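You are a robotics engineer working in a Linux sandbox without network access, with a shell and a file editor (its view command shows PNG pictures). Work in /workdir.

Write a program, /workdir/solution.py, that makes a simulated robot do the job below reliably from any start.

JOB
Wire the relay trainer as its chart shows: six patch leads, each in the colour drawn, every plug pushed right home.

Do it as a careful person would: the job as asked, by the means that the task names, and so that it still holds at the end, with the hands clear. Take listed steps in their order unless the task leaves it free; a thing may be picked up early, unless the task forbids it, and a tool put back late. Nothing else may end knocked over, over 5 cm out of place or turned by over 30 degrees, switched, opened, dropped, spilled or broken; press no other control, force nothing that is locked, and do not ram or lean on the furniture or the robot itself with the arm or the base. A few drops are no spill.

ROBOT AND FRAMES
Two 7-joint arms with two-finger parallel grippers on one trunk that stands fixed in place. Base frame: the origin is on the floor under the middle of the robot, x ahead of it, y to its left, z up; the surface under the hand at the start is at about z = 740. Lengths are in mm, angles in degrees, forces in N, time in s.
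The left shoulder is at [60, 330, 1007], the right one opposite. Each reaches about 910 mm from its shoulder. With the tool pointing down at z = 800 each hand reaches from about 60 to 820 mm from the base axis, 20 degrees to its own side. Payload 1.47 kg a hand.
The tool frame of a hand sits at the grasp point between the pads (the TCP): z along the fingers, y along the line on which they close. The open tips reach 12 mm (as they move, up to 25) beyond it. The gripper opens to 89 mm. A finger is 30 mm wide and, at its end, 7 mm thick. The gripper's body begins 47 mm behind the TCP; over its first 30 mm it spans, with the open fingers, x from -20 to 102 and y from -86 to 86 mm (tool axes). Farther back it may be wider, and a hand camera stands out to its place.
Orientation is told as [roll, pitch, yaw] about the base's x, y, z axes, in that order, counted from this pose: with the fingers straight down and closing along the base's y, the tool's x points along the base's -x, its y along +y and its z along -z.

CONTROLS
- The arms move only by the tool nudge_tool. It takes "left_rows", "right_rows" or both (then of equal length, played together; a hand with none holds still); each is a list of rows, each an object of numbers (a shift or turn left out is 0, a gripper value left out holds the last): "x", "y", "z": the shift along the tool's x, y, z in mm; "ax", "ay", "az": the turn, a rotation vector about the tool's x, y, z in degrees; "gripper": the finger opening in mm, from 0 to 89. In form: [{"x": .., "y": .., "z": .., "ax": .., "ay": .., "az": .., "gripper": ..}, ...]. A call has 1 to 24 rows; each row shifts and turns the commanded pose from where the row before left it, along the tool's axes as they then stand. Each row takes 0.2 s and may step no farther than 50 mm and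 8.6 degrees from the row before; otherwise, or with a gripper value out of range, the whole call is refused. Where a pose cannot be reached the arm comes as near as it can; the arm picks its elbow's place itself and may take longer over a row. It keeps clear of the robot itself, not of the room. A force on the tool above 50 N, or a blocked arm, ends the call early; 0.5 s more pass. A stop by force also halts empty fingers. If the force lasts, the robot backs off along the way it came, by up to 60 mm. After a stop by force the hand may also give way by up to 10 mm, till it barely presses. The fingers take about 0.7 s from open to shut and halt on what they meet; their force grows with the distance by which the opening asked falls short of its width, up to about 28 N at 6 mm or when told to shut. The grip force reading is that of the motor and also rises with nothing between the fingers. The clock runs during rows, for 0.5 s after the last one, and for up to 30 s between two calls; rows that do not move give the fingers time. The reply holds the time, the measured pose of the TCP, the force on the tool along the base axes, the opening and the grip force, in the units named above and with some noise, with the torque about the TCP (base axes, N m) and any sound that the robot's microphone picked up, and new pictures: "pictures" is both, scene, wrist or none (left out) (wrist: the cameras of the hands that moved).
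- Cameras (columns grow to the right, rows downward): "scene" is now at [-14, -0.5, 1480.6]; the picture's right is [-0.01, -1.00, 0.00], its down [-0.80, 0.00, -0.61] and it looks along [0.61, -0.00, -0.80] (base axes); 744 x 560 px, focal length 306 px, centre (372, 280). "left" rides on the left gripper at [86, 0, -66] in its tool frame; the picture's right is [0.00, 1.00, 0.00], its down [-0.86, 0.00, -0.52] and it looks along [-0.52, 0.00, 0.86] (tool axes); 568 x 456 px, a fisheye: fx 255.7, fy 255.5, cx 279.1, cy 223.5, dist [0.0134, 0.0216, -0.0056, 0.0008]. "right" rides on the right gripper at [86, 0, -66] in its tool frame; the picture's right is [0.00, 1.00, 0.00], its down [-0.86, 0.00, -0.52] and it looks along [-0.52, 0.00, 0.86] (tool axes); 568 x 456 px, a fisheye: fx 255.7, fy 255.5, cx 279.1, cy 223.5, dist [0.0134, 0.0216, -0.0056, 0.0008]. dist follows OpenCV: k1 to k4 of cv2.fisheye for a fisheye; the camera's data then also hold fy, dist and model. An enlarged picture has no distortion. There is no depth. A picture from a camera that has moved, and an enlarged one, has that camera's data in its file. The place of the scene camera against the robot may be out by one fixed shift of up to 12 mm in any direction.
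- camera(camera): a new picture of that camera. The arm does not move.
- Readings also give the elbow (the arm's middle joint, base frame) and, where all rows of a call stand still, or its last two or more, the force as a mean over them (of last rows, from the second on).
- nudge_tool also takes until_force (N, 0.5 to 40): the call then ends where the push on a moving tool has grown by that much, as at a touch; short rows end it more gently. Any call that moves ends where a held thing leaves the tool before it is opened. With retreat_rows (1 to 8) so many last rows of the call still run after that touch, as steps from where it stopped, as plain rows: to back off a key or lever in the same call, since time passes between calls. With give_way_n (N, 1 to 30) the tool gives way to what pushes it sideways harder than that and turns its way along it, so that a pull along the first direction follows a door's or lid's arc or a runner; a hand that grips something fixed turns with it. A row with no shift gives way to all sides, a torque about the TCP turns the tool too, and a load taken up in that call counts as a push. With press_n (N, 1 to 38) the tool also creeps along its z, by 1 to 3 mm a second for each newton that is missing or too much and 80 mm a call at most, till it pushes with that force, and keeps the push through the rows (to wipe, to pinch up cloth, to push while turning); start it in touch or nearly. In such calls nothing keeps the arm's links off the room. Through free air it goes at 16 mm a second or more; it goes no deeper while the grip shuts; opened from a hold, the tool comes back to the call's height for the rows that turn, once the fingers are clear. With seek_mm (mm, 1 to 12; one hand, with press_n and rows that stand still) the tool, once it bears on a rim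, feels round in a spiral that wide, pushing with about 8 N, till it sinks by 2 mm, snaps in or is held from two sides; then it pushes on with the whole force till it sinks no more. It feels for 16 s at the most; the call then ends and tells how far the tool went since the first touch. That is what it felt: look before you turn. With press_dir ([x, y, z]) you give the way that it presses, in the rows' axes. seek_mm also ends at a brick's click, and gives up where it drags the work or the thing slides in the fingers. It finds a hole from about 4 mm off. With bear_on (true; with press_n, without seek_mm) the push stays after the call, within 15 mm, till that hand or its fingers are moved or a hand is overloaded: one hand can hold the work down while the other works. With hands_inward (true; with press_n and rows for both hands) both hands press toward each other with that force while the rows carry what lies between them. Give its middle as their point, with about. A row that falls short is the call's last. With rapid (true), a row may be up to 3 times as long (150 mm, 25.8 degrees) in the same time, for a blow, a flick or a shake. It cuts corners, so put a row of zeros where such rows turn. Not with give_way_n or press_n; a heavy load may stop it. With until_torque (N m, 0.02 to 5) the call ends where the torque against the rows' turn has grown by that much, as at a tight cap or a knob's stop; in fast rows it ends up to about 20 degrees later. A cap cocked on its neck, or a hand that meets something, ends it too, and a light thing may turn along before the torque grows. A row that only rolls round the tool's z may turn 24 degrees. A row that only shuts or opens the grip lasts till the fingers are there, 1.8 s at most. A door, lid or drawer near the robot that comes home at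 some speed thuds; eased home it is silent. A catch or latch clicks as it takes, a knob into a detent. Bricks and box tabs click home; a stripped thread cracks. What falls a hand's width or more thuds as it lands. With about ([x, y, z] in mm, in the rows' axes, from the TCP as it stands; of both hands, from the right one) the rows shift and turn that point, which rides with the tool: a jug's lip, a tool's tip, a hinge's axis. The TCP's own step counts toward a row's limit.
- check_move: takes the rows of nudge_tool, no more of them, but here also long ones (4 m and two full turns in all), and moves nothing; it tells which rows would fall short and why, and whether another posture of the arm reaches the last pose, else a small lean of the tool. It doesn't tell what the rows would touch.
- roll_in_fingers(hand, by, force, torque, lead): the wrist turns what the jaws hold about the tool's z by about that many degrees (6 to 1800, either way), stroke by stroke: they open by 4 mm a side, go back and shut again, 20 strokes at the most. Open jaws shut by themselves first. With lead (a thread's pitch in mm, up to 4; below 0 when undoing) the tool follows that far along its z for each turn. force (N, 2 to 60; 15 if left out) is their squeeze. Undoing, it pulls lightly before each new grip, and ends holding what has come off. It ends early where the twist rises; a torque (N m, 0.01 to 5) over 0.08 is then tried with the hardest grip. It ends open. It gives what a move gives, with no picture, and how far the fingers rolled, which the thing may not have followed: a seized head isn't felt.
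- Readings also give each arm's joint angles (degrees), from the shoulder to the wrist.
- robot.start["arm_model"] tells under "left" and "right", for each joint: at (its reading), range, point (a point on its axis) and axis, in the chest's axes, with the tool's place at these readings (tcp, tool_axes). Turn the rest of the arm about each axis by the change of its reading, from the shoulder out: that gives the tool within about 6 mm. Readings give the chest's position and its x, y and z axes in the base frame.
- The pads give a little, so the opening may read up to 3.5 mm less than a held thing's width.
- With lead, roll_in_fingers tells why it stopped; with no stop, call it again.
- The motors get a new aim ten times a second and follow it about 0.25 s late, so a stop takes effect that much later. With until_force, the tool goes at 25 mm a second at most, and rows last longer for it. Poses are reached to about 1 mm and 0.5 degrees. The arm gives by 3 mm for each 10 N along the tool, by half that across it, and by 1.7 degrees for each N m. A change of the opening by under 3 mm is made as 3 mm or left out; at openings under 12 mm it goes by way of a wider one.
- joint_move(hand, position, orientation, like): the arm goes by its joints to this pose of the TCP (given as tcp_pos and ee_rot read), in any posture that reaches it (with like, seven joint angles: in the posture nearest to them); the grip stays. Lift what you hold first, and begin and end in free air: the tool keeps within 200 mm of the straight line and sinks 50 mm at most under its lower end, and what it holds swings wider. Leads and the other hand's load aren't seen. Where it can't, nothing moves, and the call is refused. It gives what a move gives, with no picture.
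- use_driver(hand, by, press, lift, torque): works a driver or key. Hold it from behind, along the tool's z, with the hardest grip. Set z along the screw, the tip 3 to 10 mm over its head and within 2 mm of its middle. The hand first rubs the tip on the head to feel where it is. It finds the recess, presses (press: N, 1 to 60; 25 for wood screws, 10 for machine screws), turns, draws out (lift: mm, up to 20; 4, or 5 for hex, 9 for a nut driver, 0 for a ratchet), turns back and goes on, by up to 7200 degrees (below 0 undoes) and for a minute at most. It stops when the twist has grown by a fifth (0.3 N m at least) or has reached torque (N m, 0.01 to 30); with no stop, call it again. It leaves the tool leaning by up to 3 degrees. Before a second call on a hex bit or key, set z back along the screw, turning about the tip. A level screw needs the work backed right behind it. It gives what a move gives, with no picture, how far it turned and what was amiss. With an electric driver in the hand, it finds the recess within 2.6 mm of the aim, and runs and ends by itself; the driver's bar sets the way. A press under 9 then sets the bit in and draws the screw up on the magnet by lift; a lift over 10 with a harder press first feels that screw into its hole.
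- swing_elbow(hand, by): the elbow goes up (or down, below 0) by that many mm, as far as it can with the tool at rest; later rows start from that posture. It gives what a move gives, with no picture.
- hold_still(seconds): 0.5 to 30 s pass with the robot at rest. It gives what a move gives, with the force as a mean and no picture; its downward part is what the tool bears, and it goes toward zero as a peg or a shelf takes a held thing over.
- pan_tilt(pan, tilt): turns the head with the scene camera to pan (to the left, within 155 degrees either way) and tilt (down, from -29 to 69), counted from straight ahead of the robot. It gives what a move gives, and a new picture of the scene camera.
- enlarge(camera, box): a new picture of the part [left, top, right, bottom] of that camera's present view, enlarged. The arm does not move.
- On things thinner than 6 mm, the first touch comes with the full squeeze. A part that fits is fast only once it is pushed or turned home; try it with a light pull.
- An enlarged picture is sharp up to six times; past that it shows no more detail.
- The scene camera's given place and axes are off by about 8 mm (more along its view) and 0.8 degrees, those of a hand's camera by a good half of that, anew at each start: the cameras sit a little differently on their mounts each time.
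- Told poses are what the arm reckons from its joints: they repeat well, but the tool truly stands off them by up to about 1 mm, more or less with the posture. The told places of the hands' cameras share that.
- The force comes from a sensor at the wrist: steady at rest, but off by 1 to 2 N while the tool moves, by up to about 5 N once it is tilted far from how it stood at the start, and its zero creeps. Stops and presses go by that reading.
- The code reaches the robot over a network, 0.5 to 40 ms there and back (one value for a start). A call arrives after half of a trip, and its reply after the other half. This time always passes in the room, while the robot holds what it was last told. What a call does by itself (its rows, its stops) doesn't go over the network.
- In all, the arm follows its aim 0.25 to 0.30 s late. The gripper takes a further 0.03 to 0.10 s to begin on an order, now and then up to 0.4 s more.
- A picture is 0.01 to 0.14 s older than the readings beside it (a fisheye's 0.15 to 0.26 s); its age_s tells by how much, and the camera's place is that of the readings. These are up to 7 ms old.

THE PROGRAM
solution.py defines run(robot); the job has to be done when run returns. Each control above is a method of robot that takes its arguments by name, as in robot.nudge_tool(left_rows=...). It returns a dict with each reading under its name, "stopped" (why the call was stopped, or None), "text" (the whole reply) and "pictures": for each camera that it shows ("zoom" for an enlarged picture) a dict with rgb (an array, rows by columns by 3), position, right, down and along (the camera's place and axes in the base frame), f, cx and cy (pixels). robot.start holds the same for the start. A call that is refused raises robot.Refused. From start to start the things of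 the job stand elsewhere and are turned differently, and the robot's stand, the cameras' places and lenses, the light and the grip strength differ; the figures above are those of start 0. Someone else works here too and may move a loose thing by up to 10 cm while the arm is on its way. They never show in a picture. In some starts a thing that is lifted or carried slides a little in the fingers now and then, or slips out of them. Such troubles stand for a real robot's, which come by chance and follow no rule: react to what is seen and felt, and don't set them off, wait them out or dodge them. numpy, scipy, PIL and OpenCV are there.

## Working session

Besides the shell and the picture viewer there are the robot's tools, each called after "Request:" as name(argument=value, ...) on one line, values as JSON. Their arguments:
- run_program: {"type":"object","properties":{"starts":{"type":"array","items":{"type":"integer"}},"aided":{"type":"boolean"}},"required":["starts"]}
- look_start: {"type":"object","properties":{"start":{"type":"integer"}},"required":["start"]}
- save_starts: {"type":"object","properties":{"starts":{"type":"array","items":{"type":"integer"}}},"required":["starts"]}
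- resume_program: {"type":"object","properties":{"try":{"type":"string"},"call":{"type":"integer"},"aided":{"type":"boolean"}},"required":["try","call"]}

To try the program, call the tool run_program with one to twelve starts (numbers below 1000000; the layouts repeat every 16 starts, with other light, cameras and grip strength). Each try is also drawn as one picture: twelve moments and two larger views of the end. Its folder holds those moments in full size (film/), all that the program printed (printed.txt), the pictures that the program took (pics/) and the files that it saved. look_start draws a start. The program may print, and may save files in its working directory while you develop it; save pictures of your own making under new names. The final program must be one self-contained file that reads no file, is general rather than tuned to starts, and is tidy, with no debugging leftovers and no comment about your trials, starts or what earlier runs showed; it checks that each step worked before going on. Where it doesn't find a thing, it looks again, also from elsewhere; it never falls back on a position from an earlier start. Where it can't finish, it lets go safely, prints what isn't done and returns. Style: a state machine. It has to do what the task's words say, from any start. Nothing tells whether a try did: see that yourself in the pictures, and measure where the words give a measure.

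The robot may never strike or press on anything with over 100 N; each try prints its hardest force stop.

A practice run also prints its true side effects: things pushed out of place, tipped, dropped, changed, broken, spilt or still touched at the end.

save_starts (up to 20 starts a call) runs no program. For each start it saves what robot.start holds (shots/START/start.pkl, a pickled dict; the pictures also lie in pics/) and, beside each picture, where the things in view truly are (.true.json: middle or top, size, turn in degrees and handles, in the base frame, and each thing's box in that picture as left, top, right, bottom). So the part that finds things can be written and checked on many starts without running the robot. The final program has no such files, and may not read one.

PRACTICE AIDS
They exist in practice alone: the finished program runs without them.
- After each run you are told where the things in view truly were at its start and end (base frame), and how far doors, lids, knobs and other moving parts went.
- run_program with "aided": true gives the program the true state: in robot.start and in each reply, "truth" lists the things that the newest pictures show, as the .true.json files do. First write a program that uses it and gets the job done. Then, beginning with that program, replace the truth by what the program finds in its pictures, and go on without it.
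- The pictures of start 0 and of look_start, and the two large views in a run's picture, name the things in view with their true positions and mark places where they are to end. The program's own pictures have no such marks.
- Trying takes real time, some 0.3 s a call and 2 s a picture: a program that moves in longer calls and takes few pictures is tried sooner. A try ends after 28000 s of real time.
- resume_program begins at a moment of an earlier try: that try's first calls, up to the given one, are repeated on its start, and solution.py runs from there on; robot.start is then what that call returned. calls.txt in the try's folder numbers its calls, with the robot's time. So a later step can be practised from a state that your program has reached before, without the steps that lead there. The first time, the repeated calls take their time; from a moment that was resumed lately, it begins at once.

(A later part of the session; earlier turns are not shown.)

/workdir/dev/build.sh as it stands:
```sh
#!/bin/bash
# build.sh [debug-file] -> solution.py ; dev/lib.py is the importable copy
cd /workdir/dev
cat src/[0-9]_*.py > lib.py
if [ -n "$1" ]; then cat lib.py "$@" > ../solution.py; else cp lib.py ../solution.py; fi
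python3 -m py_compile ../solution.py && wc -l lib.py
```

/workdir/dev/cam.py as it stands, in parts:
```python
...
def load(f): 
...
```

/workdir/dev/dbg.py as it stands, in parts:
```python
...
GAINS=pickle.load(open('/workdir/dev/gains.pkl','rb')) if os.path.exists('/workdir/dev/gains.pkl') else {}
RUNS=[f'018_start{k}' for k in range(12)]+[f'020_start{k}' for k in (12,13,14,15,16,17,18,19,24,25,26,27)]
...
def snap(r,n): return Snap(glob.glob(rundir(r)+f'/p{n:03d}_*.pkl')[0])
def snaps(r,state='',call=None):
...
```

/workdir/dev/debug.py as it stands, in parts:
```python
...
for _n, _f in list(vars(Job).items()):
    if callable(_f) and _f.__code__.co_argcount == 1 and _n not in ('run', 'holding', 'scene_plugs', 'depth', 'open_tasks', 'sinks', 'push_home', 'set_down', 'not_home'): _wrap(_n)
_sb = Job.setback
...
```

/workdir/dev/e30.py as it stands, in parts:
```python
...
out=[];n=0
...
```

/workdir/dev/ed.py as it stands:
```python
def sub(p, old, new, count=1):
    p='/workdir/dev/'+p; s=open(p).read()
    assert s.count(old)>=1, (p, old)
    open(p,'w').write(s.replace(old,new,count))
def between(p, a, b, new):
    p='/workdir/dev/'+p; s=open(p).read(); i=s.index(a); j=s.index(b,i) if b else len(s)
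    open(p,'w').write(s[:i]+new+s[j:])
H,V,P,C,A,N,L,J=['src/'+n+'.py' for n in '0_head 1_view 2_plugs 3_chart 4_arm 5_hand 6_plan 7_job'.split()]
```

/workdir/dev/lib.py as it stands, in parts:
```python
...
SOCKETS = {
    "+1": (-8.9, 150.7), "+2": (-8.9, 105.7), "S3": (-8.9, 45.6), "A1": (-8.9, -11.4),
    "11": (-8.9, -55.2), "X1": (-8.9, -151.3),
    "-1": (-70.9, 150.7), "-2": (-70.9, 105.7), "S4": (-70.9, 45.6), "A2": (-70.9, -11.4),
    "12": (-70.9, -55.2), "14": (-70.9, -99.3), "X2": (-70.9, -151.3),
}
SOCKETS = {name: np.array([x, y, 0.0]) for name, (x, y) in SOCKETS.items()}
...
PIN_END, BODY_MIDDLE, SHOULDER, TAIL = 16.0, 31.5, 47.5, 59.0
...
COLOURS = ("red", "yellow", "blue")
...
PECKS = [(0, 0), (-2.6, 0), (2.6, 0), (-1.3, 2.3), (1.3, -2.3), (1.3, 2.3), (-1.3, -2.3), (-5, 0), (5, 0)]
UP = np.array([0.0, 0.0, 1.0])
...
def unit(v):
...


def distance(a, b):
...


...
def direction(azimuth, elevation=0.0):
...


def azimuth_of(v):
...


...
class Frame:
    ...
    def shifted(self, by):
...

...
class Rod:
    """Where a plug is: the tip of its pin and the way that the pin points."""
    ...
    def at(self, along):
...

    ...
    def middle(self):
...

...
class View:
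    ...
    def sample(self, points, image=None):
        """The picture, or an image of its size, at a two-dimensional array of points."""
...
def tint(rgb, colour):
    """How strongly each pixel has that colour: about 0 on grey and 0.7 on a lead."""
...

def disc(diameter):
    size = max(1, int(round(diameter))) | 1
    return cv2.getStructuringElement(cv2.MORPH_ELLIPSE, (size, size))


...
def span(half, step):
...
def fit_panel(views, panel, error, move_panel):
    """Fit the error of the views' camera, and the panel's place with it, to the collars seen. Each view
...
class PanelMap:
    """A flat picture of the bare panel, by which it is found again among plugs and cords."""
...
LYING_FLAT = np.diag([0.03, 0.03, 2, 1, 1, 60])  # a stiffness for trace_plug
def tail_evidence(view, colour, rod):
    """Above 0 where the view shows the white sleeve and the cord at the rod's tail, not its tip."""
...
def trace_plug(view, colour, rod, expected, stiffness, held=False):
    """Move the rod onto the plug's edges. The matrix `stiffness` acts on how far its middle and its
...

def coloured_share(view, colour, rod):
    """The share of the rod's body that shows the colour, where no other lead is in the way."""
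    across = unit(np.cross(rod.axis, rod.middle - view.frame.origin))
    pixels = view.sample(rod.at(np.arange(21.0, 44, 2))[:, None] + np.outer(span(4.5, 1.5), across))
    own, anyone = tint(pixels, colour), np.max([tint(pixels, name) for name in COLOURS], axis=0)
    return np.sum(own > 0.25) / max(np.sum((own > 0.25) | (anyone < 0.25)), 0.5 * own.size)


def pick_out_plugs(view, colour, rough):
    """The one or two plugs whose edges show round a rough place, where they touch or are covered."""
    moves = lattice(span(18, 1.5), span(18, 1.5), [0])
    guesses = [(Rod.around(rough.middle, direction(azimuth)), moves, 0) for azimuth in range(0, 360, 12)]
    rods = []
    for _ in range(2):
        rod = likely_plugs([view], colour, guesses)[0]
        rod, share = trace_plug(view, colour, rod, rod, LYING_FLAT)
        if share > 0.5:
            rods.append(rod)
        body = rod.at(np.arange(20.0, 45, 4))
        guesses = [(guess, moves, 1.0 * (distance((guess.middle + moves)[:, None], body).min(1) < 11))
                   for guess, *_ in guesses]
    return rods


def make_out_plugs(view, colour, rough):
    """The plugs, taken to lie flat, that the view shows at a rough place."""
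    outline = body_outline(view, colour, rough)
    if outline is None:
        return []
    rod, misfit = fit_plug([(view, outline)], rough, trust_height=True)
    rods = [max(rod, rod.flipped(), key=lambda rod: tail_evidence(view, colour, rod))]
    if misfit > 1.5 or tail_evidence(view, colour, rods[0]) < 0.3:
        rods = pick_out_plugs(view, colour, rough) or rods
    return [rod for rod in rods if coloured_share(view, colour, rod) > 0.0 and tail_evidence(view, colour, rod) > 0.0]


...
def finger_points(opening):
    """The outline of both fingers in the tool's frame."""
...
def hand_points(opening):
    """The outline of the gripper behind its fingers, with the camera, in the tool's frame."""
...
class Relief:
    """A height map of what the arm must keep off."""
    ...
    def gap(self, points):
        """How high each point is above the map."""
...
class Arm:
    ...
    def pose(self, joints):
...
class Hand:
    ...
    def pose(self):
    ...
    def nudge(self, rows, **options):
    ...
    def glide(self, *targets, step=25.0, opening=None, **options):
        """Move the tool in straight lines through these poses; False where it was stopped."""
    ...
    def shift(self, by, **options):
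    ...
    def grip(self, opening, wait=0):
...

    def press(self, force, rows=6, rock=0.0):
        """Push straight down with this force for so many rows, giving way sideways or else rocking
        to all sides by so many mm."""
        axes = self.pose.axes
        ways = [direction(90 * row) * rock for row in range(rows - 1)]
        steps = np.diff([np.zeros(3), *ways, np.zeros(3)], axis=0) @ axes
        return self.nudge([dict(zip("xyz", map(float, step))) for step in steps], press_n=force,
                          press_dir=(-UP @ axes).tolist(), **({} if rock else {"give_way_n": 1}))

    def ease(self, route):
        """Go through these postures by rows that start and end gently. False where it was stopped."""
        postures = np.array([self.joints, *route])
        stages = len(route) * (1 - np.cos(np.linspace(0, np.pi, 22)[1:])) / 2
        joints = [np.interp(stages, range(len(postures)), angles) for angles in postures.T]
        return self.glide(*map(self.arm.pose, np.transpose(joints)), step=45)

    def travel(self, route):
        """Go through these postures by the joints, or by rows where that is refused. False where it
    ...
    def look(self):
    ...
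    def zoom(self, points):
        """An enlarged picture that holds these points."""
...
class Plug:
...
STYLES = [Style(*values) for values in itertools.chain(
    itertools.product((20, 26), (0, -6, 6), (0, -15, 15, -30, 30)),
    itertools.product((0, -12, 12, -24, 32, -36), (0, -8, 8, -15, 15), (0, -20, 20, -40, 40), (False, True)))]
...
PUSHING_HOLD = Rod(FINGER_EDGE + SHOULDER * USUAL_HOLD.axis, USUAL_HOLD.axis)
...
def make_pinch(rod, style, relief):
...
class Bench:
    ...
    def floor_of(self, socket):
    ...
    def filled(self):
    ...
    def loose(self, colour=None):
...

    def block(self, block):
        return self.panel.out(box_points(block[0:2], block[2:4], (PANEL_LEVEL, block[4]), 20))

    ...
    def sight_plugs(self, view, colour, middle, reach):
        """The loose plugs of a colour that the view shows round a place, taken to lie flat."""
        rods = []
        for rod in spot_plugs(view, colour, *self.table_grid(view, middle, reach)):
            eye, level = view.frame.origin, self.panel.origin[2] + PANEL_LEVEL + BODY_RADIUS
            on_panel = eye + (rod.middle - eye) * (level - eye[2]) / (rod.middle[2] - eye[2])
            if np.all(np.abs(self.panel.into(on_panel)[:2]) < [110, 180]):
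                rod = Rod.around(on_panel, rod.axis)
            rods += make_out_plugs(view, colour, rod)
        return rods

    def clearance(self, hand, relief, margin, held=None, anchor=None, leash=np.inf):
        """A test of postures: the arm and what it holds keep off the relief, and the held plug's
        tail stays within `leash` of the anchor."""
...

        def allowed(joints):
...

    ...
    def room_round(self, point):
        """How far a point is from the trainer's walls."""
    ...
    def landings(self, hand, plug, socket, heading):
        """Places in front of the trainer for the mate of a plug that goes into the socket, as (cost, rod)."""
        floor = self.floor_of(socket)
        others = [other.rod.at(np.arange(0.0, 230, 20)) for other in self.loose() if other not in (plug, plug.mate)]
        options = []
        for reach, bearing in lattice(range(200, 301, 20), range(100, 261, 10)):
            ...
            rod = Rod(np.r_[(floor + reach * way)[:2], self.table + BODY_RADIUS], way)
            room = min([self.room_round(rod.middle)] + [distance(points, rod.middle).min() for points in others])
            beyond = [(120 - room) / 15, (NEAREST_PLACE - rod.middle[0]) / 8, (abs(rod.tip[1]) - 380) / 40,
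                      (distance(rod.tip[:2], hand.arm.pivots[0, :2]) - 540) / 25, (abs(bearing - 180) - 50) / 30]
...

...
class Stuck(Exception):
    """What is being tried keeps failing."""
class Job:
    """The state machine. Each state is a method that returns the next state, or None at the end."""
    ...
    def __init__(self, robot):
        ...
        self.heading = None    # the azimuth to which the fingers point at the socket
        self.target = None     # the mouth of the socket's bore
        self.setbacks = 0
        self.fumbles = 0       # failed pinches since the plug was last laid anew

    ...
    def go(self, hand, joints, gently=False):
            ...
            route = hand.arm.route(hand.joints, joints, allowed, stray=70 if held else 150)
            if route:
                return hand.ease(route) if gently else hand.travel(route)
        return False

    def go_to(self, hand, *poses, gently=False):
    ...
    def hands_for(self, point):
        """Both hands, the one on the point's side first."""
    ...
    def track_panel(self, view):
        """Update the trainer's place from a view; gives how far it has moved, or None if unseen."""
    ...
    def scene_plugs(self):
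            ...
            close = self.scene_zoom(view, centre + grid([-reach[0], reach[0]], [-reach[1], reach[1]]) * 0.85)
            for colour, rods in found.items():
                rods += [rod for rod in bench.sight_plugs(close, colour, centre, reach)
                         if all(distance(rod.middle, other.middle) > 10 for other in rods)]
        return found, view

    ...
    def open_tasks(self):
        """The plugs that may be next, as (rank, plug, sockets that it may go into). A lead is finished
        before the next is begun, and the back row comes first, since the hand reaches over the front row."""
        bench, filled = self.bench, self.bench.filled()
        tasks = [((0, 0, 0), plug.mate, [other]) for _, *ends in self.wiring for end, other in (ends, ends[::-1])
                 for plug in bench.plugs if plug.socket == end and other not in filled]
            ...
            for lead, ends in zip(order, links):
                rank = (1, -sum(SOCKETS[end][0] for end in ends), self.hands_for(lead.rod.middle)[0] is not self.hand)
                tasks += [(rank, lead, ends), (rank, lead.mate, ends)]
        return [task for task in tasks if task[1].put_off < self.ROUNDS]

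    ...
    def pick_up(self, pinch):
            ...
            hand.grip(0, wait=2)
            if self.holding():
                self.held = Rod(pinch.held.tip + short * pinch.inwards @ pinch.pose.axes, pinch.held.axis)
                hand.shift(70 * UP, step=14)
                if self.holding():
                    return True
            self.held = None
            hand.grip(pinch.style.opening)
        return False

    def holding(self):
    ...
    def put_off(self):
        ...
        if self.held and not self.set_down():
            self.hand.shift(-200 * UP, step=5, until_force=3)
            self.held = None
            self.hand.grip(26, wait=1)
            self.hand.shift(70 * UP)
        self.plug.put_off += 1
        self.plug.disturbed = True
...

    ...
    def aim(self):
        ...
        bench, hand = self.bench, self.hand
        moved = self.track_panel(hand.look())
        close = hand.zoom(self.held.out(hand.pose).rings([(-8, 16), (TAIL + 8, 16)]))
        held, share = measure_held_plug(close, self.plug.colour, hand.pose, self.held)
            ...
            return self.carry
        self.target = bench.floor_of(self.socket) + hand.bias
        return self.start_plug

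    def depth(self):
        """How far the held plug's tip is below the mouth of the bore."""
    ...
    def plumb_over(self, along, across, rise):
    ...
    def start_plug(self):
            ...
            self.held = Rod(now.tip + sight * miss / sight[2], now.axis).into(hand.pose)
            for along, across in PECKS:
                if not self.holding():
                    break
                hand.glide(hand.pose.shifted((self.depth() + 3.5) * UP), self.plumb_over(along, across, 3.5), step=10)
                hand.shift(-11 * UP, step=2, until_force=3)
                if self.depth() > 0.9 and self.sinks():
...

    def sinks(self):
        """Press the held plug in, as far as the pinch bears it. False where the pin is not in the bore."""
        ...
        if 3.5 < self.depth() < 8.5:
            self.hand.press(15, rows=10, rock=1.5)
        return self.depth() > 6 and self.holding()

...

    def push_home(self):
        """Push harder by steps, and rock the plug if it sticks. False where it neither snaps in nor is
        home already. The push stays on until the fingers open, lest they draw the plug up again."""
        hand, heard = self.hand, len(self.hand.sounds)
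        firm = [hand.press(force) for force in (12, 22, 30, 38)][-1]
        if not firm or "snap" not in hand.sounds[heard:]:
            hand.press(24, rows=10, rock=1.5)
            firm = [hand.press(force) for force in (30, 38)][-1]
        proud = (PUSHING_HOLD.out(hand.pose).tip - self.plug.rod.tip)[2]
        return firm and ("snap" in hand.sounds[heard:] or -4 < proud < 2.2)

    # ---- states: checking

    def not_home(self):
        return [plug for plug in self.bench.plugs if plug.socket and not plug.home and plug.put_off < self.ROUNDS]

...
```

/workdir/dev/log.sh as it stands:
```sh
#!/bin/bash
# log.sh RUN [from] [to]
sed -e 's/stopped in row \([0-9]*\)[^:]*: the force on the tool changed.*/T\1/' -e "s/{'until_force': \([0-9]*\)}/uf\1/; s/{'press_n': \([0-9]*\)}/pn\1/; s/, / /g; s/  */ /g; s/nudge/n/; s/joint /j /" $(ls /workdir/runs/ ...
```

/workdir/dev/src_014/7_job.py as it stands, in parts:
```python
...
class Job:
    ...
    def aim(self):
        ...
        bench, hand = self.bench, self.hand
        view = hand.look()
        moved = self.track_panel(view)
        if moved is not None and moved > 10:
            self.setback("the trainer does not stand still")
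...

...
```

```bash
cd /workdir/dev; cat > m8.py <<'EOF'
from ed import *
# --- detector acceptance
between(P,'def coloured_share(','def pick_out_plugs(','''def is_plug(view, colour, rod):
    """Whether the view shows a coloured body, a white tail and a plug's edges at the rod, and no
    mere bunch of cord. Other leads may hide a part of it."""
    across = unit(np.cross(rod.axis, rod.middle - view.frame.origin))
    pixels = view.sample(rod.at(np.arange(21.0, 44, 2))[:, None] + np.outer(span(4.5, 1.5), across))
    own, anyone = tint(pixels, colour) > 0.25, lead_tint(pixels) > 0.25
    coloured = own.sum() / max(np.sum(own | ~anyone), 0.5 * own.size)
    edges = trace_plug(view, colour, rod, rod, LYING_FLAT)[1]
    return coloured + min(tail_evidence(view, colour, rod), 0.5) + edges > 1.55


''')
sub(P,'''    return [rod for rod in rods if coloured_share(view, colour, rod) > 0.0 and tail_evidence(view, colour, rod) > 0.0]
''','''    return [rod for rod in rods if is_plug(view, colour, rod)]


def distinct(rods):
    """The rods, without those that repeat an earlier one."""
    return [rod for count, rod in enumerate(rods)
            if all(distance(rod.middle, other.middle) > 10 for other in rods[:count])]
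''')
sub(V,'''def disc(diameter):''','''def lead_tint(rgb):
    """How strongly each pixel has the colour of any lead."""
    return np.max([tint(rgb, colour) for colour in COLOURS], axis=0)


def disc(diameter):''')
sub(L,'''            rods += make_out_plugs(view, colour, rod)
        return rods
''','''            rods += make_out_plugs(view, colour, rod)
        return distinct(rods)
''')
sub(J,'''            for colour, rods in found.items():
                rods += [rod for rod in bench.sight_plugs(close, colour, centre, reach)
                         if all(distance(rod.middle, other.middle) > 10 for other in rods)]
''','''            for colour, rods in found.items():
                found[colour] = distinct(rods + bench.sight_plugs(close, colour, centre, reach))
''')
# --- order
sub(L,'''    def block(self, block):''','''    def other_leads(self, plug):
        """Points along the other loose plugs and the cords behind them."""
        return np.reshape([other.rod.at(np.arange(0.0, 230, 5)) for other in self.loose()
                           if other not in (plug, plug.mate)], (-1, 3))

    def crossed(self, plug):
        """Whether another lead lies across the cord behind the plug, and would be lifted with it."""
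        return np.any(distance(plug.rod.at(np.arange(TAIL, 190, 5))[:, None], self.other_leads(plug)) < 15)

    def block(self, block):''')
sub(L,'''        floor = self.floor_of(socket)
        others = [other.rod.at(np.arange(0.0, 230, 20)) for other in self.loose() if other not in (plug, plug.mate)]
''','''        floor, others = self.floor_of(socket), self.other_leads(plug)
''')
sub(L,'''            room = min([self.room_round(rod.middle)] + [distance(points, rod.middle).min() for points in others])
''','''            room = distance(others, rod.middle).min(initial=self.room_round(rod.middle))
''')
sub(J,'''        before the next is begun, and the back row comes first, since the hand reaches over the front row."""''',
'''        before the next is begun. The back row comes first, since the hand reaches over the front row,
        and the middle of each row, since cords come to lie there."""''')
sub(J,'tasks = [((0, 0, 0), plug.mate, [other])','tasks = [((0,), plug.mate, [other])')
sub(J,'''                rank = (1, -sum(SOCKETS[end][0] for end in ends), self.hands_for(lead.rod.middle)[0] is not self.hand)
                tasks += [(rank, lead, ends), (rank, lead.mate, ends)]
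''','''                rank = (1, -sum(SOCKETS[end][0] for end in ends), min(abs(SOCKETS[end][1]) for end in ends))
                tasks += [((*rank, bench.crossed(plug)), plug, ends) for plug in (lead, lead.mate)]
''')
# --- push home
between(J,'    def push_home(self):','    # ---- states: checking','''    def push_home(self):
        """Push harder by steps, rock the plug if it sticks, and ease off so that the arm does not spring
        down as the fingers open. False where it neither snaps in nor is home already, or springs up."""
        hand, heard = self.hand, len(self.hand.sounds)
        hand.press(12, 22, 30, 38)
        if "snap" not in hand.sounds[heard:]:
            hand.rock(24)
            hand.press(30, 38)
        lowest = PUSHING_HOLD.out(hand.pose).tip[2]
        hand.press(16, 2)
        rebound = PUSHING_HOLD.out(hand.pose).tip[2] - lowest
        return rebound < 1.6 and ("snap" in hand.sounds[heard:] or -4 < lowest - self.plug.rod.tip[2] < 2.2)

''')
between(N,'    def press(self, force','    def ease(self','''    def press(self, *forces, rows=6):
        """Push straight down with these forces in turn, giving way sideways."""
        for force in forces:
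            self.nudge([{}] * rows, press_n=force, press_dir=(-UP @ self.pose.axes).tolist(), give_way_n=1)

    def rock(self, force):
        """Push straight down with this force while circling a little."""
        axes = self.pose.axes
        steps = np.diff([np.zeros(3), *(1.5 * direction(90 * row) for row in range(9)), np.zeros(3)], axis=0) @ axes
        self.nudge([dict(zip("xyz", map(float, step))) for step in steps],
                   press_n=force, press_dir=(-UP @ axes).tolist())

''')
sub(J,'self.hand.press(15, rows=10, rock=1.5)','self.hand.rock(15)')
# --- force guard
sub(N,'def ease(self, route):','def ease(self, route, **options):')
sub(N,'np.transpose(joints)), step=45)','np.transpose(joints)), step=45, **options)')
sub(J,'''            if route:
                return hand.ease(route) if gently else hand.travel(route)
        return False
''','''            if route and held and self.pinch.overhang:
                return self.draw_cord(route)
            if route:
                return hand.ease(route) if gently else hand.travel(route)
        return False

    def draw_cord(self, route):
        """Go this way with a pinched cord, but let go of it rather than drag anything."""
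        if not self.hand.ease(route, until_force=6):
            self.let_go()
            raise Stuck(f"a {self.plug.colour} cord is caught")
        return True

    def let_go(self, lower=200):
        """Lower what is held until it touches, open the fingers and lift them clear."""
        if self.holding():
            self.hand.shift(-lower * UP, step=3, until_force=3)
        self.held = None
        self.hand.grip(26, wait=1)
        self.hand.shift(70 * UP)
''')
sub(J,'''        if self.holding():
            hand.glide(pose.shifted(14 * UP), step=16)
            hand.shift(-25 * UP, step=3, until_force=3)
        plug.rod, self.held = rod, None
        hand.grip(26, wait=1)
        hand.shift(70 * UP)
        return True
''','''        if self.holding():
            hand.glide(pose.shifted(14 * UP), step=16)
        plug.rod = rod
        self.let_go(lower=25)
        return True
''')
sub(J,'''            self.hand.shift(-200 * UP, step=5, until_force=3)
            self.held = None
            self.hand.grip(26, wait=1)
            self.hand.shift(70 * UP)
''','''            self.let_go()
''')
EOF
python m8.py; sed -i "s/'push_home', 'set_down', 'not_home'/'push_home', 'set_down', 'not_home', 'let_go'/" debug.py; ./build.sh debug.py; cat e30.py; cat > e36.py <<'EOF'
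from fake import *
for r in RUNS:
    s=next(x for x in snaps(r) if x.bench.plugs)
    print(r,[(p.colour[0],np.round(p.rod.middle[:2]).astype(int).tolist(),round(distance(p.rod.at(np.arange(TAIL,190,5))[:,None],s.bench.other_leads(p)).min())) for p in s.bench.plugs if s.bench.crossed(p)])
EOF
python e36.py
```

```text
2057 lib.py
from fake import *
runs=[f'018_start{k}' for k in range(12)]+[f'020_start{k}' for k in (12,13,14,15,16,17,18,19,24,25,26,27)]
out=[];n=0
for r in runs:
    last={}
    for s in snaps(r,'aim','camera'): last[s.socket]=s
    for sock,s in last.items():
        n+=1
        g=grid(span(30,.5),span(30,.5)); P=s.bench.panel.out(g+SOCKETS[sock]+UP*0.5)
        d=np.linalg.norm(g,axis=-1); best=(99,'')
        for c in COLOURS:
            if c in('red','blue') and sock[0] in '+-' and (c=='red')==(sock[0]=='+'): m=d>11
            else: m=d>-1
            t=(tint(s.view.sample(P),c)>0.3)&m
            if t.sum()>20: best=min(best,(d[t].min(),c))
        if best[0]<11.2 or best[0]<15 and not (sock[0] in '+-' and best[0]<12.5): out.append((round(best[0],1),r,int(os.path.basename(s.f)[1:4]),sock,best[1]))
print(n,len(out))
out.sort(); pickle.dump(out,open('/tmp/near.pkl','wb'))
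print(' | '.join(f'{a} {r[1:3]}_{r[9:]}:{k} {so} {c[0]}' for a,r,k,so,c in out))
018_start0 []
018_start1 []
018_start2 [('b', [710, 203], 12)]
018_start3 [('r', [671, -249], 2), ('y', [736, -255], 1)]
018_start4 []
018_start5 [('r', [681, -419], 0), ('r', [725, -402], 0), ('y', [868, -429], 13), ('y', [828, -403], 2)]
018_start6 [('y', [655, 159], 1)]
018_start7 [('y', [691, 278], 11)]
018_start8 [('r', [519, 303], 2), ('r', [563, 282], 1), ('y', [605, 274], 1), ('y', [739, -281], 13)]
018_start9 [('r', [676, -337], 2), ('b', [628, -363], 1)]
018_start10 []
018_start11 [('y', [714, 112], 14), ('b', [759, 100], 15)]
020_start12 []
020_start13 [('r', [723, -342], 1), ('y', [739, 213], 11), ('y', [770, -297], 1), ('b', [781, 229], 9)]
020_start14 [('r', [681, -424], 7), ('y', [747, -428], 5)]
020_start15 []
020_start16 []
020_start17 []
020_start18 [('b', [708, 203], 12)]
020_start19 [('r', [670, -250], 2), ('y', [735, -256], 1)]
020_start24 [('r', [518, 305], 2), ('r', [561, 284], 2), ('y', [604, 276], 2), ('y', [739, -278], 13)]
020_start25 [('r', [676, -337], 1), ('b', [629, -364], 2)]
020_start26 []
020_start27 []
```

```bash
cd /workdir/dev; python e30.py; cat crop.py
```

```text
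283 77
1.4 20_26:476 A2 b | 1.8 20_12:292 A1 y | 3.2 20_18:483 A2 b | 3.9 20_26:289 A1 y | 4.1 18_11:651 A2 b | 5.1 20_16:292 A1 y | 5.3 18_10:370 A2 b | 6.3 18_3:257 A1 y | 7.1 20_17:295 A1 r | 7.4 18_3:423 A2 b | 8.5 18_7:447 A2 b | 10.6 20_13:490 A2 b | 11.0 18_0:83 +1 r | 11.0 18_0:150 +2 r | 11.0 18_1:45 +1 r | 11.0 18_1:140 +2 r | 11.0 18_1:398 -2 b | 11.0 18_1:472 -1 b | 11.0 18_10:75 +1 r | 11.0 18_10:141 +2 r | 11.0 18_10:333 -2 b | 11.0 18_11:46 +1 r | 11.0 18_11:128 +2 r | 11.0 18_11:376 -2 b | 11.0 18_11:600 -1 b | 11.0 18_2:77 +1 r | 11.0 18_2:140 +2 r | 11.0 18_2:355 -2 b | 11.0 18_2:393 -1 b | 11.0 18_3:388 -1 b | 11.0 18_4:45 +1 r | 11.0 18_4:111 +2 r | 11.0 18_4:324 -2 b | 11.0 18_4:393 -1 b | 11.0 18_5:108 +2 r | 11.0 18_6:43 +1 r | 11.0 18_6:361 -2 b | 11.0 18_6:422 -1 b | 11.0 18_7:45 +1 r | 11.0 18_7:378 -2 b | 11.0 18_7:416 -1 b | 11.0 18_8:44 +1 r | 11.0 18_8:328 -1 b | 11.0 18_8:436 -2 b | 11.0 18_9:47 +1 r | 11.0 18_9:337 -2 b | 11.0 20_12:70 +1 r | 11.0 20_12:369 -1 b | 11.0 20_12:482 -2 b | 11.0 20_13:69 +1 r | 11.0 20_13:453 -1 b | 11.0 20_14:70 +1 r | 11.0 20_14:147 +2 r | 11.0 20_14:472 -2 b | 11.0 20_15:69 +1 r | 11.0 20_15:380 -1 b | 11.0 20_16:104 +1 r | 11.0 20_16:483 -1 b | 11.0 20_17:69 +1 r | 11.0 20_17:374 -1 b | 11.0 20_18:445 -1 b | 11.0 20_24:68 +1 r | 11.0 20_24:372 -1 b | 11.0 20_24:485 -2 b | 11.0 20_25:70 +1 r | 11.0 20_25:667 -1 b | 11.0 20_26:403 -2 b | 11.0 20_26:440 -1 b | 11.0 20_27:66 +1 r | 11.0 20_27:141 +2 r | 11.0 20_27:391 -2 b | 11.0 20_27:473 -1 b | 11.1 18_9:421 -1 b | 11.5 20_12:406 A2 y | 12.0 18_9:454 A2 y | 13.5 20_27:517 A2 b | 14.5 20_19:495 -2 b
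from dbg import *
# crop.py cols size RUN:n:socket|x,y,z:half ...
cols=int(sys.argv[1]); size=int(sys.argv[2]); ims=[]
for a in sys.argv[3:]:
    r,n,w,half=a.split(':'); s=snap(r,int(n)); v=s.view
    p=s.bench.floor_of(w)+20*UP if w in SOCKETS else (s.P.rod.middle if w=='P' else np.array(list(map(float,w.split(',')))))
    c=v.project(p); k=size/2/(float(half)*v.pixels_per_mm(p))
    im=cv2.warpAffine(v.rgb,np.c_[k*np.eye(2),size/2-k*c],(size,size),flags=cv2.INTER_CUBIC)[...,::-1].copy()
    cv2.putText(im,a,(3,14),0,.45,(0,255,0),1); ims.append(im)
sheet(ims,cols)
```

```bash
cd /workdir/dev; python crop.py 4 380 020_start26:476:A2:90 020_start12:292:A1:90 020_start18:483:A2:90 020_start26:289:A1:90 018_start11:651:A2:90 020_start16:292:A1:90 018_start10:370:A2:90 018_start3:257:A1:90 020_start17:295:A1:90 018_start3:423:A2:90 018_start7:447:A2:90 020_start12:406:A2:90
```

```text
(no output)
```

View /workdir/v/m.png

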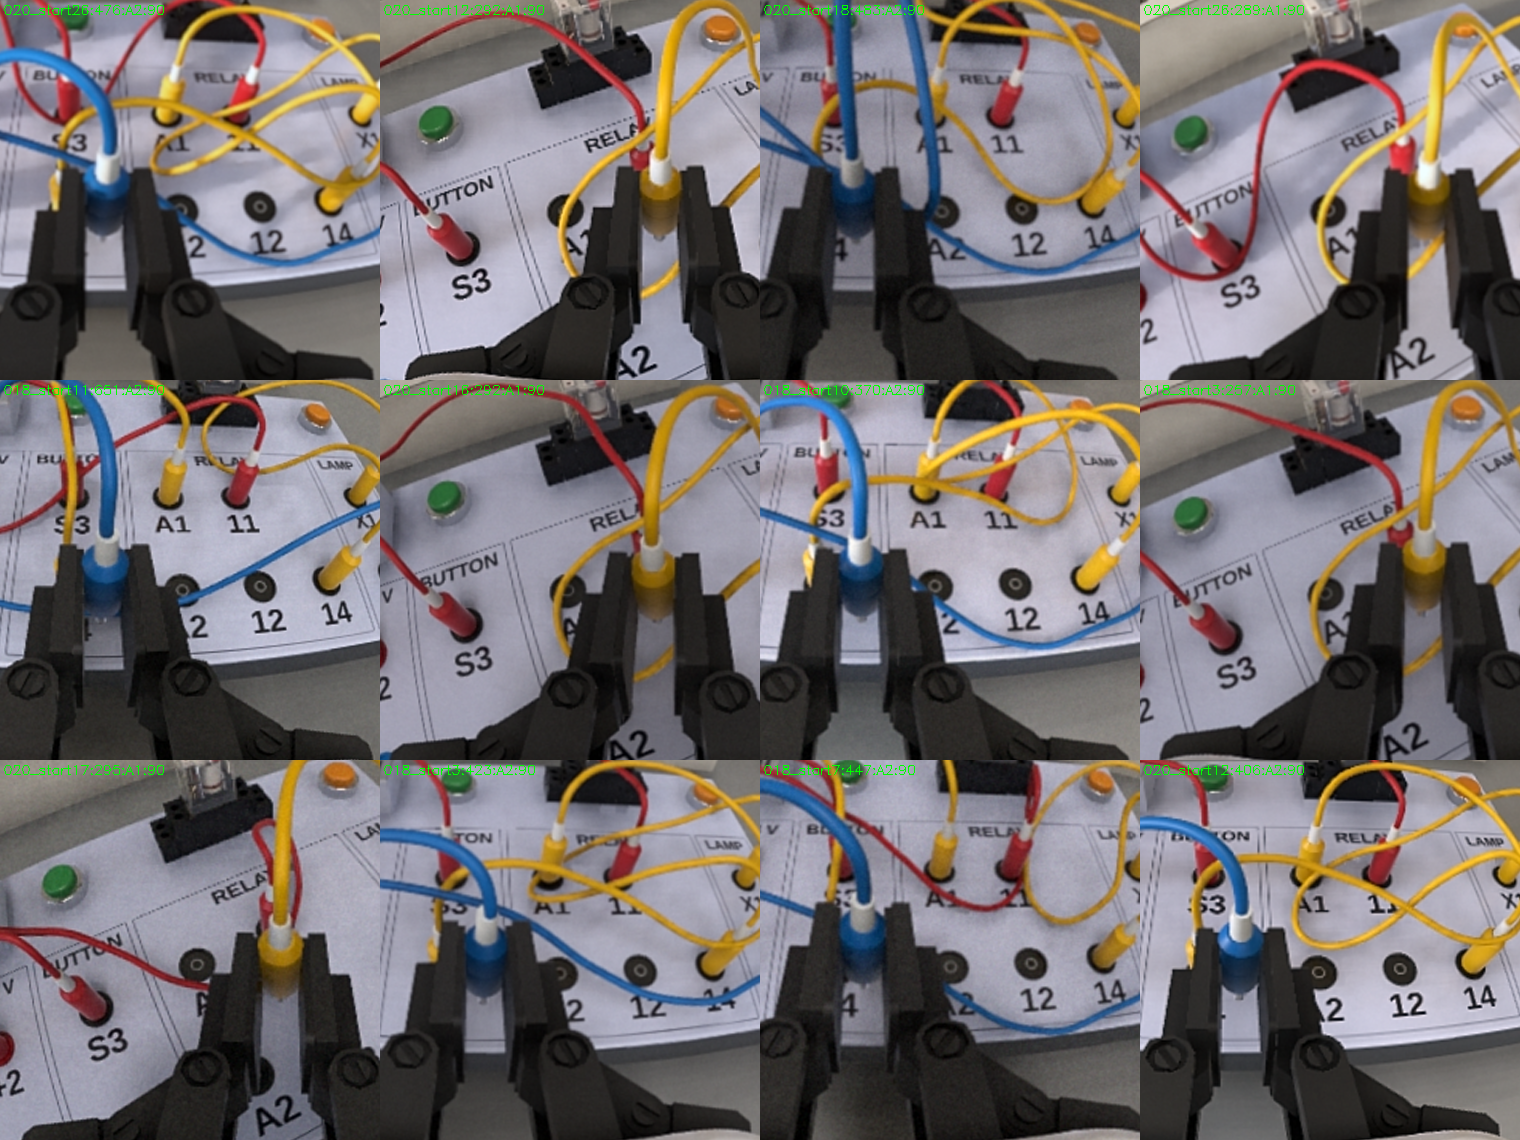

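```bash
cd /workdir/dev; cat > m9.py <<'EOF'
from ed import *
sub(L,'''    def clearance(self, hand''','''    def cord_at(self, view, socket):
        """Whether the view shows a cord close round a socket, where a plug might trap it."""
        ring = np.array([[radius * direction(azimuth) for azimuth in range(0, 360, 4)] for radius in range(14, 18)])
        return np.sum(lead_tint(view.sample(self.floor_of(socket) + ring + UP)) > 0.3) > 5

    def clearance(self, hand''')
sub(J,'''        self.target = None     # the mouth of the socket's bore
''','''        self.target = None     # the mouth of the socket's bore,
        self.covered = False   # and whether a cord lies there
''')
sub(J,'''        moved = self.track_panel(hand.look())
        close = hand.zoom(self.held''','''        view = hand.look()
        moved = self.track_panel(view)
        close = hand.zoom(self.held''')
sub(J,'''        self.target = bench.floor_of(self.socket) + hand.bias
''','''        self.target, self.covered = bench.floor_of(self.socket) + hand.bias, bench.cord_at(view, self.socket)
''')
sub(J,'''            for along, across in PECKS:
                if not self.holding():
                    break
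                hand.glide(hand.pose.shifted((self.depth() + 3.5) * UP), self.plumb_over(along, across, 3.5), step=10)
''','''            if self.covered:
                self.clear_socket()
            for along, across in PECKS:
                if not self.holding():
                    break
                hand.glide(hand.pose.shifted((self.depth() + 3.5) * UP), self.plumb_over(along, across, 3.5), step=10)
''')
sub(J,'''    def sinks(self):''','''    def clear_socket(self):
        """Push a cord off the socket: circle with the pin from the middle outwards, just over the collar."""
        hand, relief = self.hand, self.bench.relief(2, without=[self.plug])
        outline = np.concatenate([finger_points(13), hand_points(13)])
        centre, circle = self.plumb_over(0, 0, 1.8), []
        for azimuth in range(0, 391, 30):
            poses = [centre.shifted(radius * direction(azimuth)) for radius in (17, 13, 9)]
            circle += [pose for pose in poses if relief.gap(pose.out(outline)).min() > 0][:1]
        hand.glide(hand.pose.shifted(9 * UP), centre.shifted(7 * UP), step=10)
        hand.glide(centre, *circle, centre, step=5, until_force=4)

    def sinks(self):''')
EOF
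python m9.py; sed -i "s/'not_home', 'let_go'/'not_home', 'let_go', 'clear_socket'/" debug.py; ./build.sh debug.py
cat > e37.py <<'EOF'
from fake import *
n=0;out=[]
for r in RUNS:
    last={}
    for s in snaps(r,'aim','camera'): last[s.socket]=s
    for sock,s in last.items():
        n+=1
        if s.bench.cord_at(s.view,sock): out.append(f'{r}:{int(os.path.basename(s.f)[1:4])}:{sock}')
print(n,len(out),out)
EOF
python e37.py; sed -n 290,300p ../runs/020_start17/calls.txt | cut -c1-200; ls ../runs/020_start17 | grep -E "p29|p25"; python - <<'EOF'
import pickle
d=pickle.load(open('/workdir/shots/1/start.pkl','rb')); print(d.keys())
EOF
```

```text
2077 lib.py
283 41 ['018_start1:45:+1', '018_start2:77:+1', '018_start2:393:-1', '018_start3:257:A1', '018_start3:388:-1', '018_start3:423:A2', '018_start6:422:-1', '018_start7:447:A2', '018_start8:44:+1', '018_start9:454:A2', '018_start10:370:A2', '018_start11:46:+1', '018_start11:600:-1', '018_start11:651:A2', '020_start12:70:+1', '020_start12:292:A1', '020_start12:369:-1', '020_start12:406:A2', '020_start12:482:-2', '020_start13:69:+1', '020_start13:453:-1', '020_start13:490:A2', '020_start14:70:+1', '020_start14:147:+2', '020_start15:69:+1', '020_start15:380:-1', '020_start16:292:A1', '020_start17:69:+1', '020_start17:295:A1', '020_start17:374:-1', '020_start18:483:A2', '020_start19:495:-2', '020_start24:372:-1', '020_start24:485:-2', '020_start25:667:-1', '020_start26:289:A1', '020_start26:440:-1', '020_start26:476:A2', '020_start27:66:+1', '020_start27:473:-1', '020_start27:517:A2']
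290 504.9 s joint_move
291 507.4 s nudge_tool
292 508.5 s hold_still
293 508.5 s camera
294 509.6 s hold_still
295 509.6 s enlarge
296 513.9 s nudge_tool
297 515.7 s nudge_tool
298 516.9 s nudge_tool
299 518.6 s nudge_tool
300 520.5 s nudge_tool
p256_aim.pkl
p258_aim.pkl
p295_aim.pkl
p297_aim.pkl
dict_keys(['stopped', 'text', 'time_s', 'left_tcp_pos', 'left_ee_rot', 'left_force', 'left_torque', 'left_gripper_width', 'left_grip_force', 'left_joint angles', 'left_elbow', 'right_tcp_pos', 'right_ee_rot', 'right_force', 'right_torque', 'right_gripper_width', 'right_grip_force', 'right_joint angles', 'right_elbow', 'chest position', 'chest axes', 'head pan, tilt', 'pictures', 'arm_model'])
```

```bash
cd /workdir/dev; python crop.py 6 250 018_start1:45:+1:70 018_start2:393:-1:70 020_start12:70:+1:70 020_start12:482:-2:70 020_start14:147:+2:70 020_start27:473:-1:70
```

```text
(no output)
```

View /workdir/v/m.png

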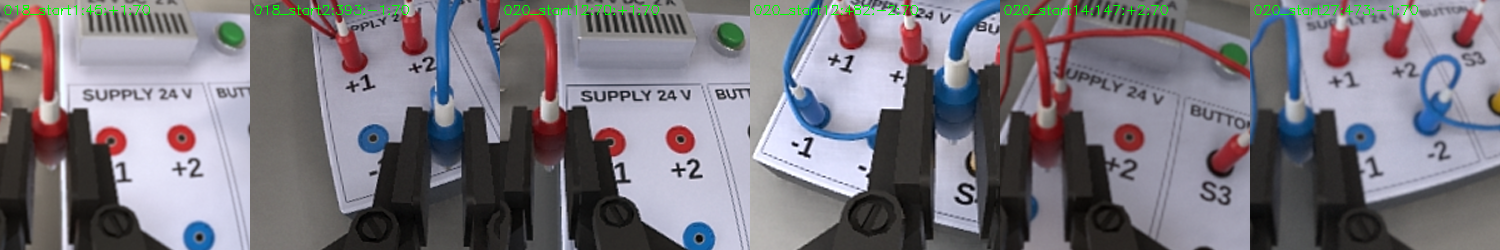

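```bash
cd /workdir/dev; cat > e37.py <<'EOF'
from fake import *
n=0;out=[]
for r in RUNS:
    last={}
    for s,z in zip(snaps(r,'aim','camera'),snaps(r,'aim','enlarge')): last[s.socket]=s,z
    for sock,(s,z) in last.items():
        n+=1
        if z.bench.cord_at(s.view,sock): out.append(f'{r}:{int(os.path.basename(s.f)[1:4])}:{sock}')
print(n,len(out),out)
EOF
python e37.py
cat > mkres.py <<'EOF'
# mkres.py RUN n state heading [plugs-to-do] -> res.py : rebuilds the Job from a snapshot
import sys,base64,zlib
from fake import *
run,n,state,heading=sys.argv[1],int(sys.argv[2]),sys.argv[3],float(sys.argv[4]); more=int(sys.argv[5]) if len(sys.argv)>5 else 1
s=snap(run,n); d=pickle.load(open(s.f,'rb')); d.pop('reply')
k=int(run.split('start')[1]); d['arm_model']=pickle.load(open(f'/workdir/shots/{k%16}/start.pkl','rb'))['arm_model']
if 'gains' not in d: d['gains']=GAINS[run]
sight=[]
for side in('right','left'):
    V=[x for x in snaps(run,'calibrate') if x.args['camera']==side]
    _,_,good=fit_panel([x.view for x in V],next(snaps(run,'read_chart')).bench.panel,d['errors'][side],True); sight+=good
d['map']=(PanelMap(sight).image*200).clip(0,255).astype(np.uint8)
d['map']=cv2.imencode('.jpg',d['map'],[1,85])[1].tobytes()
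def plain(x):
    if isinstance(x,np.ndarray): return ('A',x.tolist())
    if isinstance(x,dict): return {k:plain(v) for k,v in x.items()}
    if isinstance(x,(list,tuple)): return [plain(v) for v in x]
    if isinstance(x,np.generic): return x.item()
    return x
blob=base64.b64encode(zlib.compress(pickle.dumps(plain(d)))).decode()
open('res.py','w').write(f'''
import base64 as _b, zlib as _z
def _unplain(x):
    if isinstance(x,tuple): return np.array(x[1])
    if isinstance(x,dict): return {{k:_unplain(v) for k,v in x.items()}}
    if isinstance(x,list): return [_unplain(v) for v in x]
    return x
_D=_unplain(_pk.loads(_z.decompress(_b.b64decode("{blob}"))))
_init=Job.__init__
def _init2(j,R):
    R.start=dict(R.r.hold_still(seconds=0.5)); R.start['arm_model']=_D['arm_model']; _init(j,R); d=_D; b=j.bench
    b.panel,b.chart=Frame(*d['panel']),Frame(*d['chart'])
    b.plugs=[Plug(c,Rod(t,a),socket=k,home=bool(k)) for c,t,a,k in d['plugs']]
    for i,p in enumerate(b.plugs): p.mate=b.plugs[i^1]
    j.plug=b.plugs[d['plug']]; j.socket=d['socket']; j.sockets=[j.socket]; j.held=d['held'] and Rod(*d['held']); j.heading={heading}
    for h in j.hands: h.error,h.gains=d['errors'][h.side],d['gains'][h.side]; h.parked=h.side!=d['hand']
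    j.hand=j.hands[d['hand']=='right']; j.scene_error,j.scene_gains=d['scene_error'],d['gains']['scene']
    j.pinch=make_pinch(j.plug.rod,STYLES[0],Relief(0))
    j.panel_map=PanelMap.__new__(PanelMap); j.panel_map.image=cv2.imdecode(np.frombuffer(d['map'],np.uint8),0).astype(np.float32)/200
    j.wiring=[('red','+1','S3'),('red','+2','11'),('yellow','A1','S4'),('yellow','X1','14'),('blue','-1','A2'),('blue','-2','X2')]
    j.limit=len(b.filled())+{more}
Job.__init__=_init2
Job.find_trainer=lambda j: j.{state}
_ot=Job.open_tasks
Job.open_tasks=lambda j: _ot(j) if len(j.bench.filled())<j.limit else []
''')
print(len(blob), 'heading now', azimuth_of(s.tool.axes[:,2]) if s.tool else None)
EOF
python mkres.py 020_start17 297 aim -30
```

```text
283 20 ['018_start3:257:A1', '018_start3:423:A2', '018_start7:447:A2', '018_start9:454:A2', '018_start10:370:A2', '018_start11:46:+1', '018_start11:600:-1', '018_start11:651:A2', '020_start12:292:A1', '020_start12:406:A2', '020_start12:482:-2', '020_start13:490:A2', '020_start16:292:A1', '020_start17:295:A1', '020_start18:483:A2', '020_start19:495:-2', '020_start24:485:-2', '020_start26:289:A1', '020_start26:476:A2', '020_start27:517:A2']
50172 heading now -27.906485569663584
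```

```bash
cd /workdir/dev; python mkres.py 020_start17 297 aim -27.9; ./build.sh debug.py res.py
```

```text
50172 heading now -27.906485569663584
2077 lib.py
```

Request:
resume_program(try="020_start17", call=291, aided=true)

```text
start 17: the program ran to its end; ended at 559 s after 30 calls; force stops 1, the hardest at 107 N; side effects: none; picture: runs/021_start17/film.png
truly, at the start (base frame, mm): red patch lead middle [517.0, 288.0, 743.0]; red plug middle [528.0, 165.0, 746.0], turned 56.0 degrees; red plug middle [574.0, 179.0, 746.0], turned 51.0 degrees; red patch lead middle [640.0, -442.0, 743.0]; red plug middle [614.0, -321.0, 746.0], turned 146.0 degrees; red plug middle [662.0, -320.0, 746.0], turned 24.0 degrees; yellow patch lead middle [679.0, 283.0, 743.0]; yellow plug middle [622.0, 174.0, 746.0], turned 126.0 degrees; yellow plug middle [668.0, 160.0, 746.0], turned 82.0 degrees; yellow patch lead middle [788.0, -456.0, 743.0]; yellow plug middle [717.0, -356.0, 746.0], turned -171.0 degrees; yellow plug middle [761.0, -336.0, 746.0], turned 52.0 degrees; blue patch lead middle [800.0, 277.0, 743.0]; blue plug middle [726.0, 179.0, 746.0], turned 2.0 degrees; blue plug middle [769.0, 158.0, 746.0], turned 89.0 degrees; blue patch lead middle [469.0, -451.0, 743.0]
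truly, at the end (base frame, mm): red patch lead middle [611.0, 70.0, 843.0]; red plug middle [576.0, 76.0, 799.0], turned -179.0 degrees; red plug middle [578.0, -29.0, 799.0], turned -97.0 degrees; red patch lead middle [586.0, -83.0, 818.0]; red plug middle [581.0, -130.0, 799.0], turned 3.0 degrees; red plug middle [577.0, 31.0, 799.0], turned -136.0 degrees; yellow patch lead middle [544.0, -173.0, 816.0]; yellow plug middle [580.0, -86.0, 799.0], turned 151.0 degrees; yellow plug middle [378.0, -158.0, 749.0], turned 174.0 degrees; yellow patch lead middle [591.0, -240.0, 810.0]; yellow plug middle [583.0, -226.0, 799.0], turned -17.0 degrees; yellow plug middle [520.0, -175.0, 799.0], turned -154.0 degrees; blue patch lead middle [800.0, 277.0, 743.0]; blue plug middle [726.0, 179.0, 746.0], turned 2.0 degrees; blue plug middle [769.0, 158.0, 746.0], turned 89.0 degrees; blue patch lead middle [469.0, -451.0, 743.0]
home 7 setbacks 0 ['Not done: the yellow lead from A1 to S4.', 'Not done: the blue lead from -1 to A2.', 'Not done: the blue lead from -2 to X2.']
```

```bash
cd /workdir/dev; W=230 ./log.sh 021_start17; grep -c "passed its limit" ../runs/020_start17/log.txt; grep "passed its limit" ../runs/020_start17/log.txt | sed 's/.*#\([0-9]*\).*limit at \([0-9]*\) N.*/\1 \2/' | tr '\n' ';'
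```

```text
> aim 
 measure_held_plug mid[ 0.8 0.7 24.7] az180 el20 share 0.96
 held [-26.9 0.8 34.8] [-0.939 0.002 0.345] now mid[ 533.7 -111.3 853.1] az-36 el-90 target [581.2 -86.8 785. ]
 truth [533.0 -110.0 853.0] 0 est-truth [ 0.7 -1.3 0.1]
> start_plug 
 #5 n l t516 [547.3 -68.0 830.3] F[1.1 0.4 1.1] w12.7 d-8.2 
 #6 n l t518 [548.3 -67.7 823.3] F[1.5 0.5 1.7] w12.7 d-1.0 uf3 T6
 #7 n l t519 [559.9 -75.3 832.0] F[1.1 0.3 0.9] w12.7 d-8.2 
 #8 n l t524 [559.4 -91.9 825.5] F[0.8 0.5 0.7] w12.7 d-1.7 uf4 
 #9 n l t527 [559.3 -74.5 826.2] F[1.0 0.6 1.0] w12.7 d-2.4 uf4 
 #10 n l t528 [561.1 -74.8 827.2] F[1.1 0.5 1.0] w12.7 d-3.4 
 #11 n l t530 [561.2 -75.2 821.8] F[0.6 0.5 1.1] w12.7 d2.0 uf3 T5
 #12 n l t532 [560.4 -75.5 817.3] F[-1.2 0.7 7.6] w12.7 d6.5 pn9 
 #13 n l t534 [560.3 -75.9 810.0] F[-0.9 1.0 12.4] w12.7 d13.4 pn15 
> seat_plug 
 #14 n l t535 [560.2 -75.8 810.0] F[1.3 0.1 1.0] w23.6 
 #15 n l t537 [570.6 -82.8 836.9] F[0.8 0.4 1.0] w23.6 
 #16 n l t538 [573.1 -83.1 845.0] F[1.0 0.5 0.9] w23.6 
 #17 n l t539 [573.1 -83.1 845.0] F[1.2 0.2 0.9] w5.9 
 #18 n l t540 [572.9 -82.9 844.9] F[0.7 1.0 10.9] w5.9 pn12 
 #19 n l t542 [571.5 -81.8 839.8] F[-0.2 1.3 16.0] w5.9 pn22 ['heard: snap'] 
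 #20 n l t544 [571.4 -81.7 836.5] F[-1.3 2.0 28.0] w5.9 pn30 
 #21 n l t546 [570.6 -81.5 835.8] F[0.6 1.2 36.8] w5.9 pn38 
 #22 n l t548 [570.6 -81.2 835.7] F[1.3 -0.9 16.8] w5.9 pn16 
 #23 n l t549 [570.6 -81.2 835.8] F[2.9 -1.5 3.6] w5.9 pn2 
 #24 n l t551 [569.9 -80.1 833.7] F[1.1 0.3 1.1] w23.9 
 #25 n l t553 [492.9 -39.3 906.8] F[1.2 0.5 0.9] w23.9 
 home A1 True bias [ 0. -0.6 0. ]
> choose 
> inspect 
 #26 j l t556 [436.4 281.1 952.9] F[0.5 0.6 0.3] w23.9 [2 -38 11 170 19 10 -24] 1 
 #27 j l t558 [380.2 600.1 1000.1] F[0.0 0.7 0.5] w23.9 [-39 -11 -1 123 0 68 -40] 1 
 standing red [577.6 74.7 769. ] [-1.23 0.59 0.92]
 standing red [579.9 -30.3 769. ] [-1.22 0.6 0.91]
 standing red [ 582.1 -131.1 769. ] [-1.14 0.63 0.92]
 standing red [578.6 29.7 769. ] [-1.27 0.63 0.91]
 standing yellow [581.1 -87.3 769. ] [-1.3 0.59 0.92]
 standing yellow [ 584.2 -227.2 769. ] [-0.99 0.47 0.97]
 standing yellow [ 521.1 -176.6 769. ] [-1.02 0.54 0.9]
> finish 
Not done: the yellow lead from A1 to S4.
Not done: the blue lead from -1 to A2.
Not done: the blue lead from -2 to X2.
END calls 29 sim 558.5 real 156
1
312 127;
```

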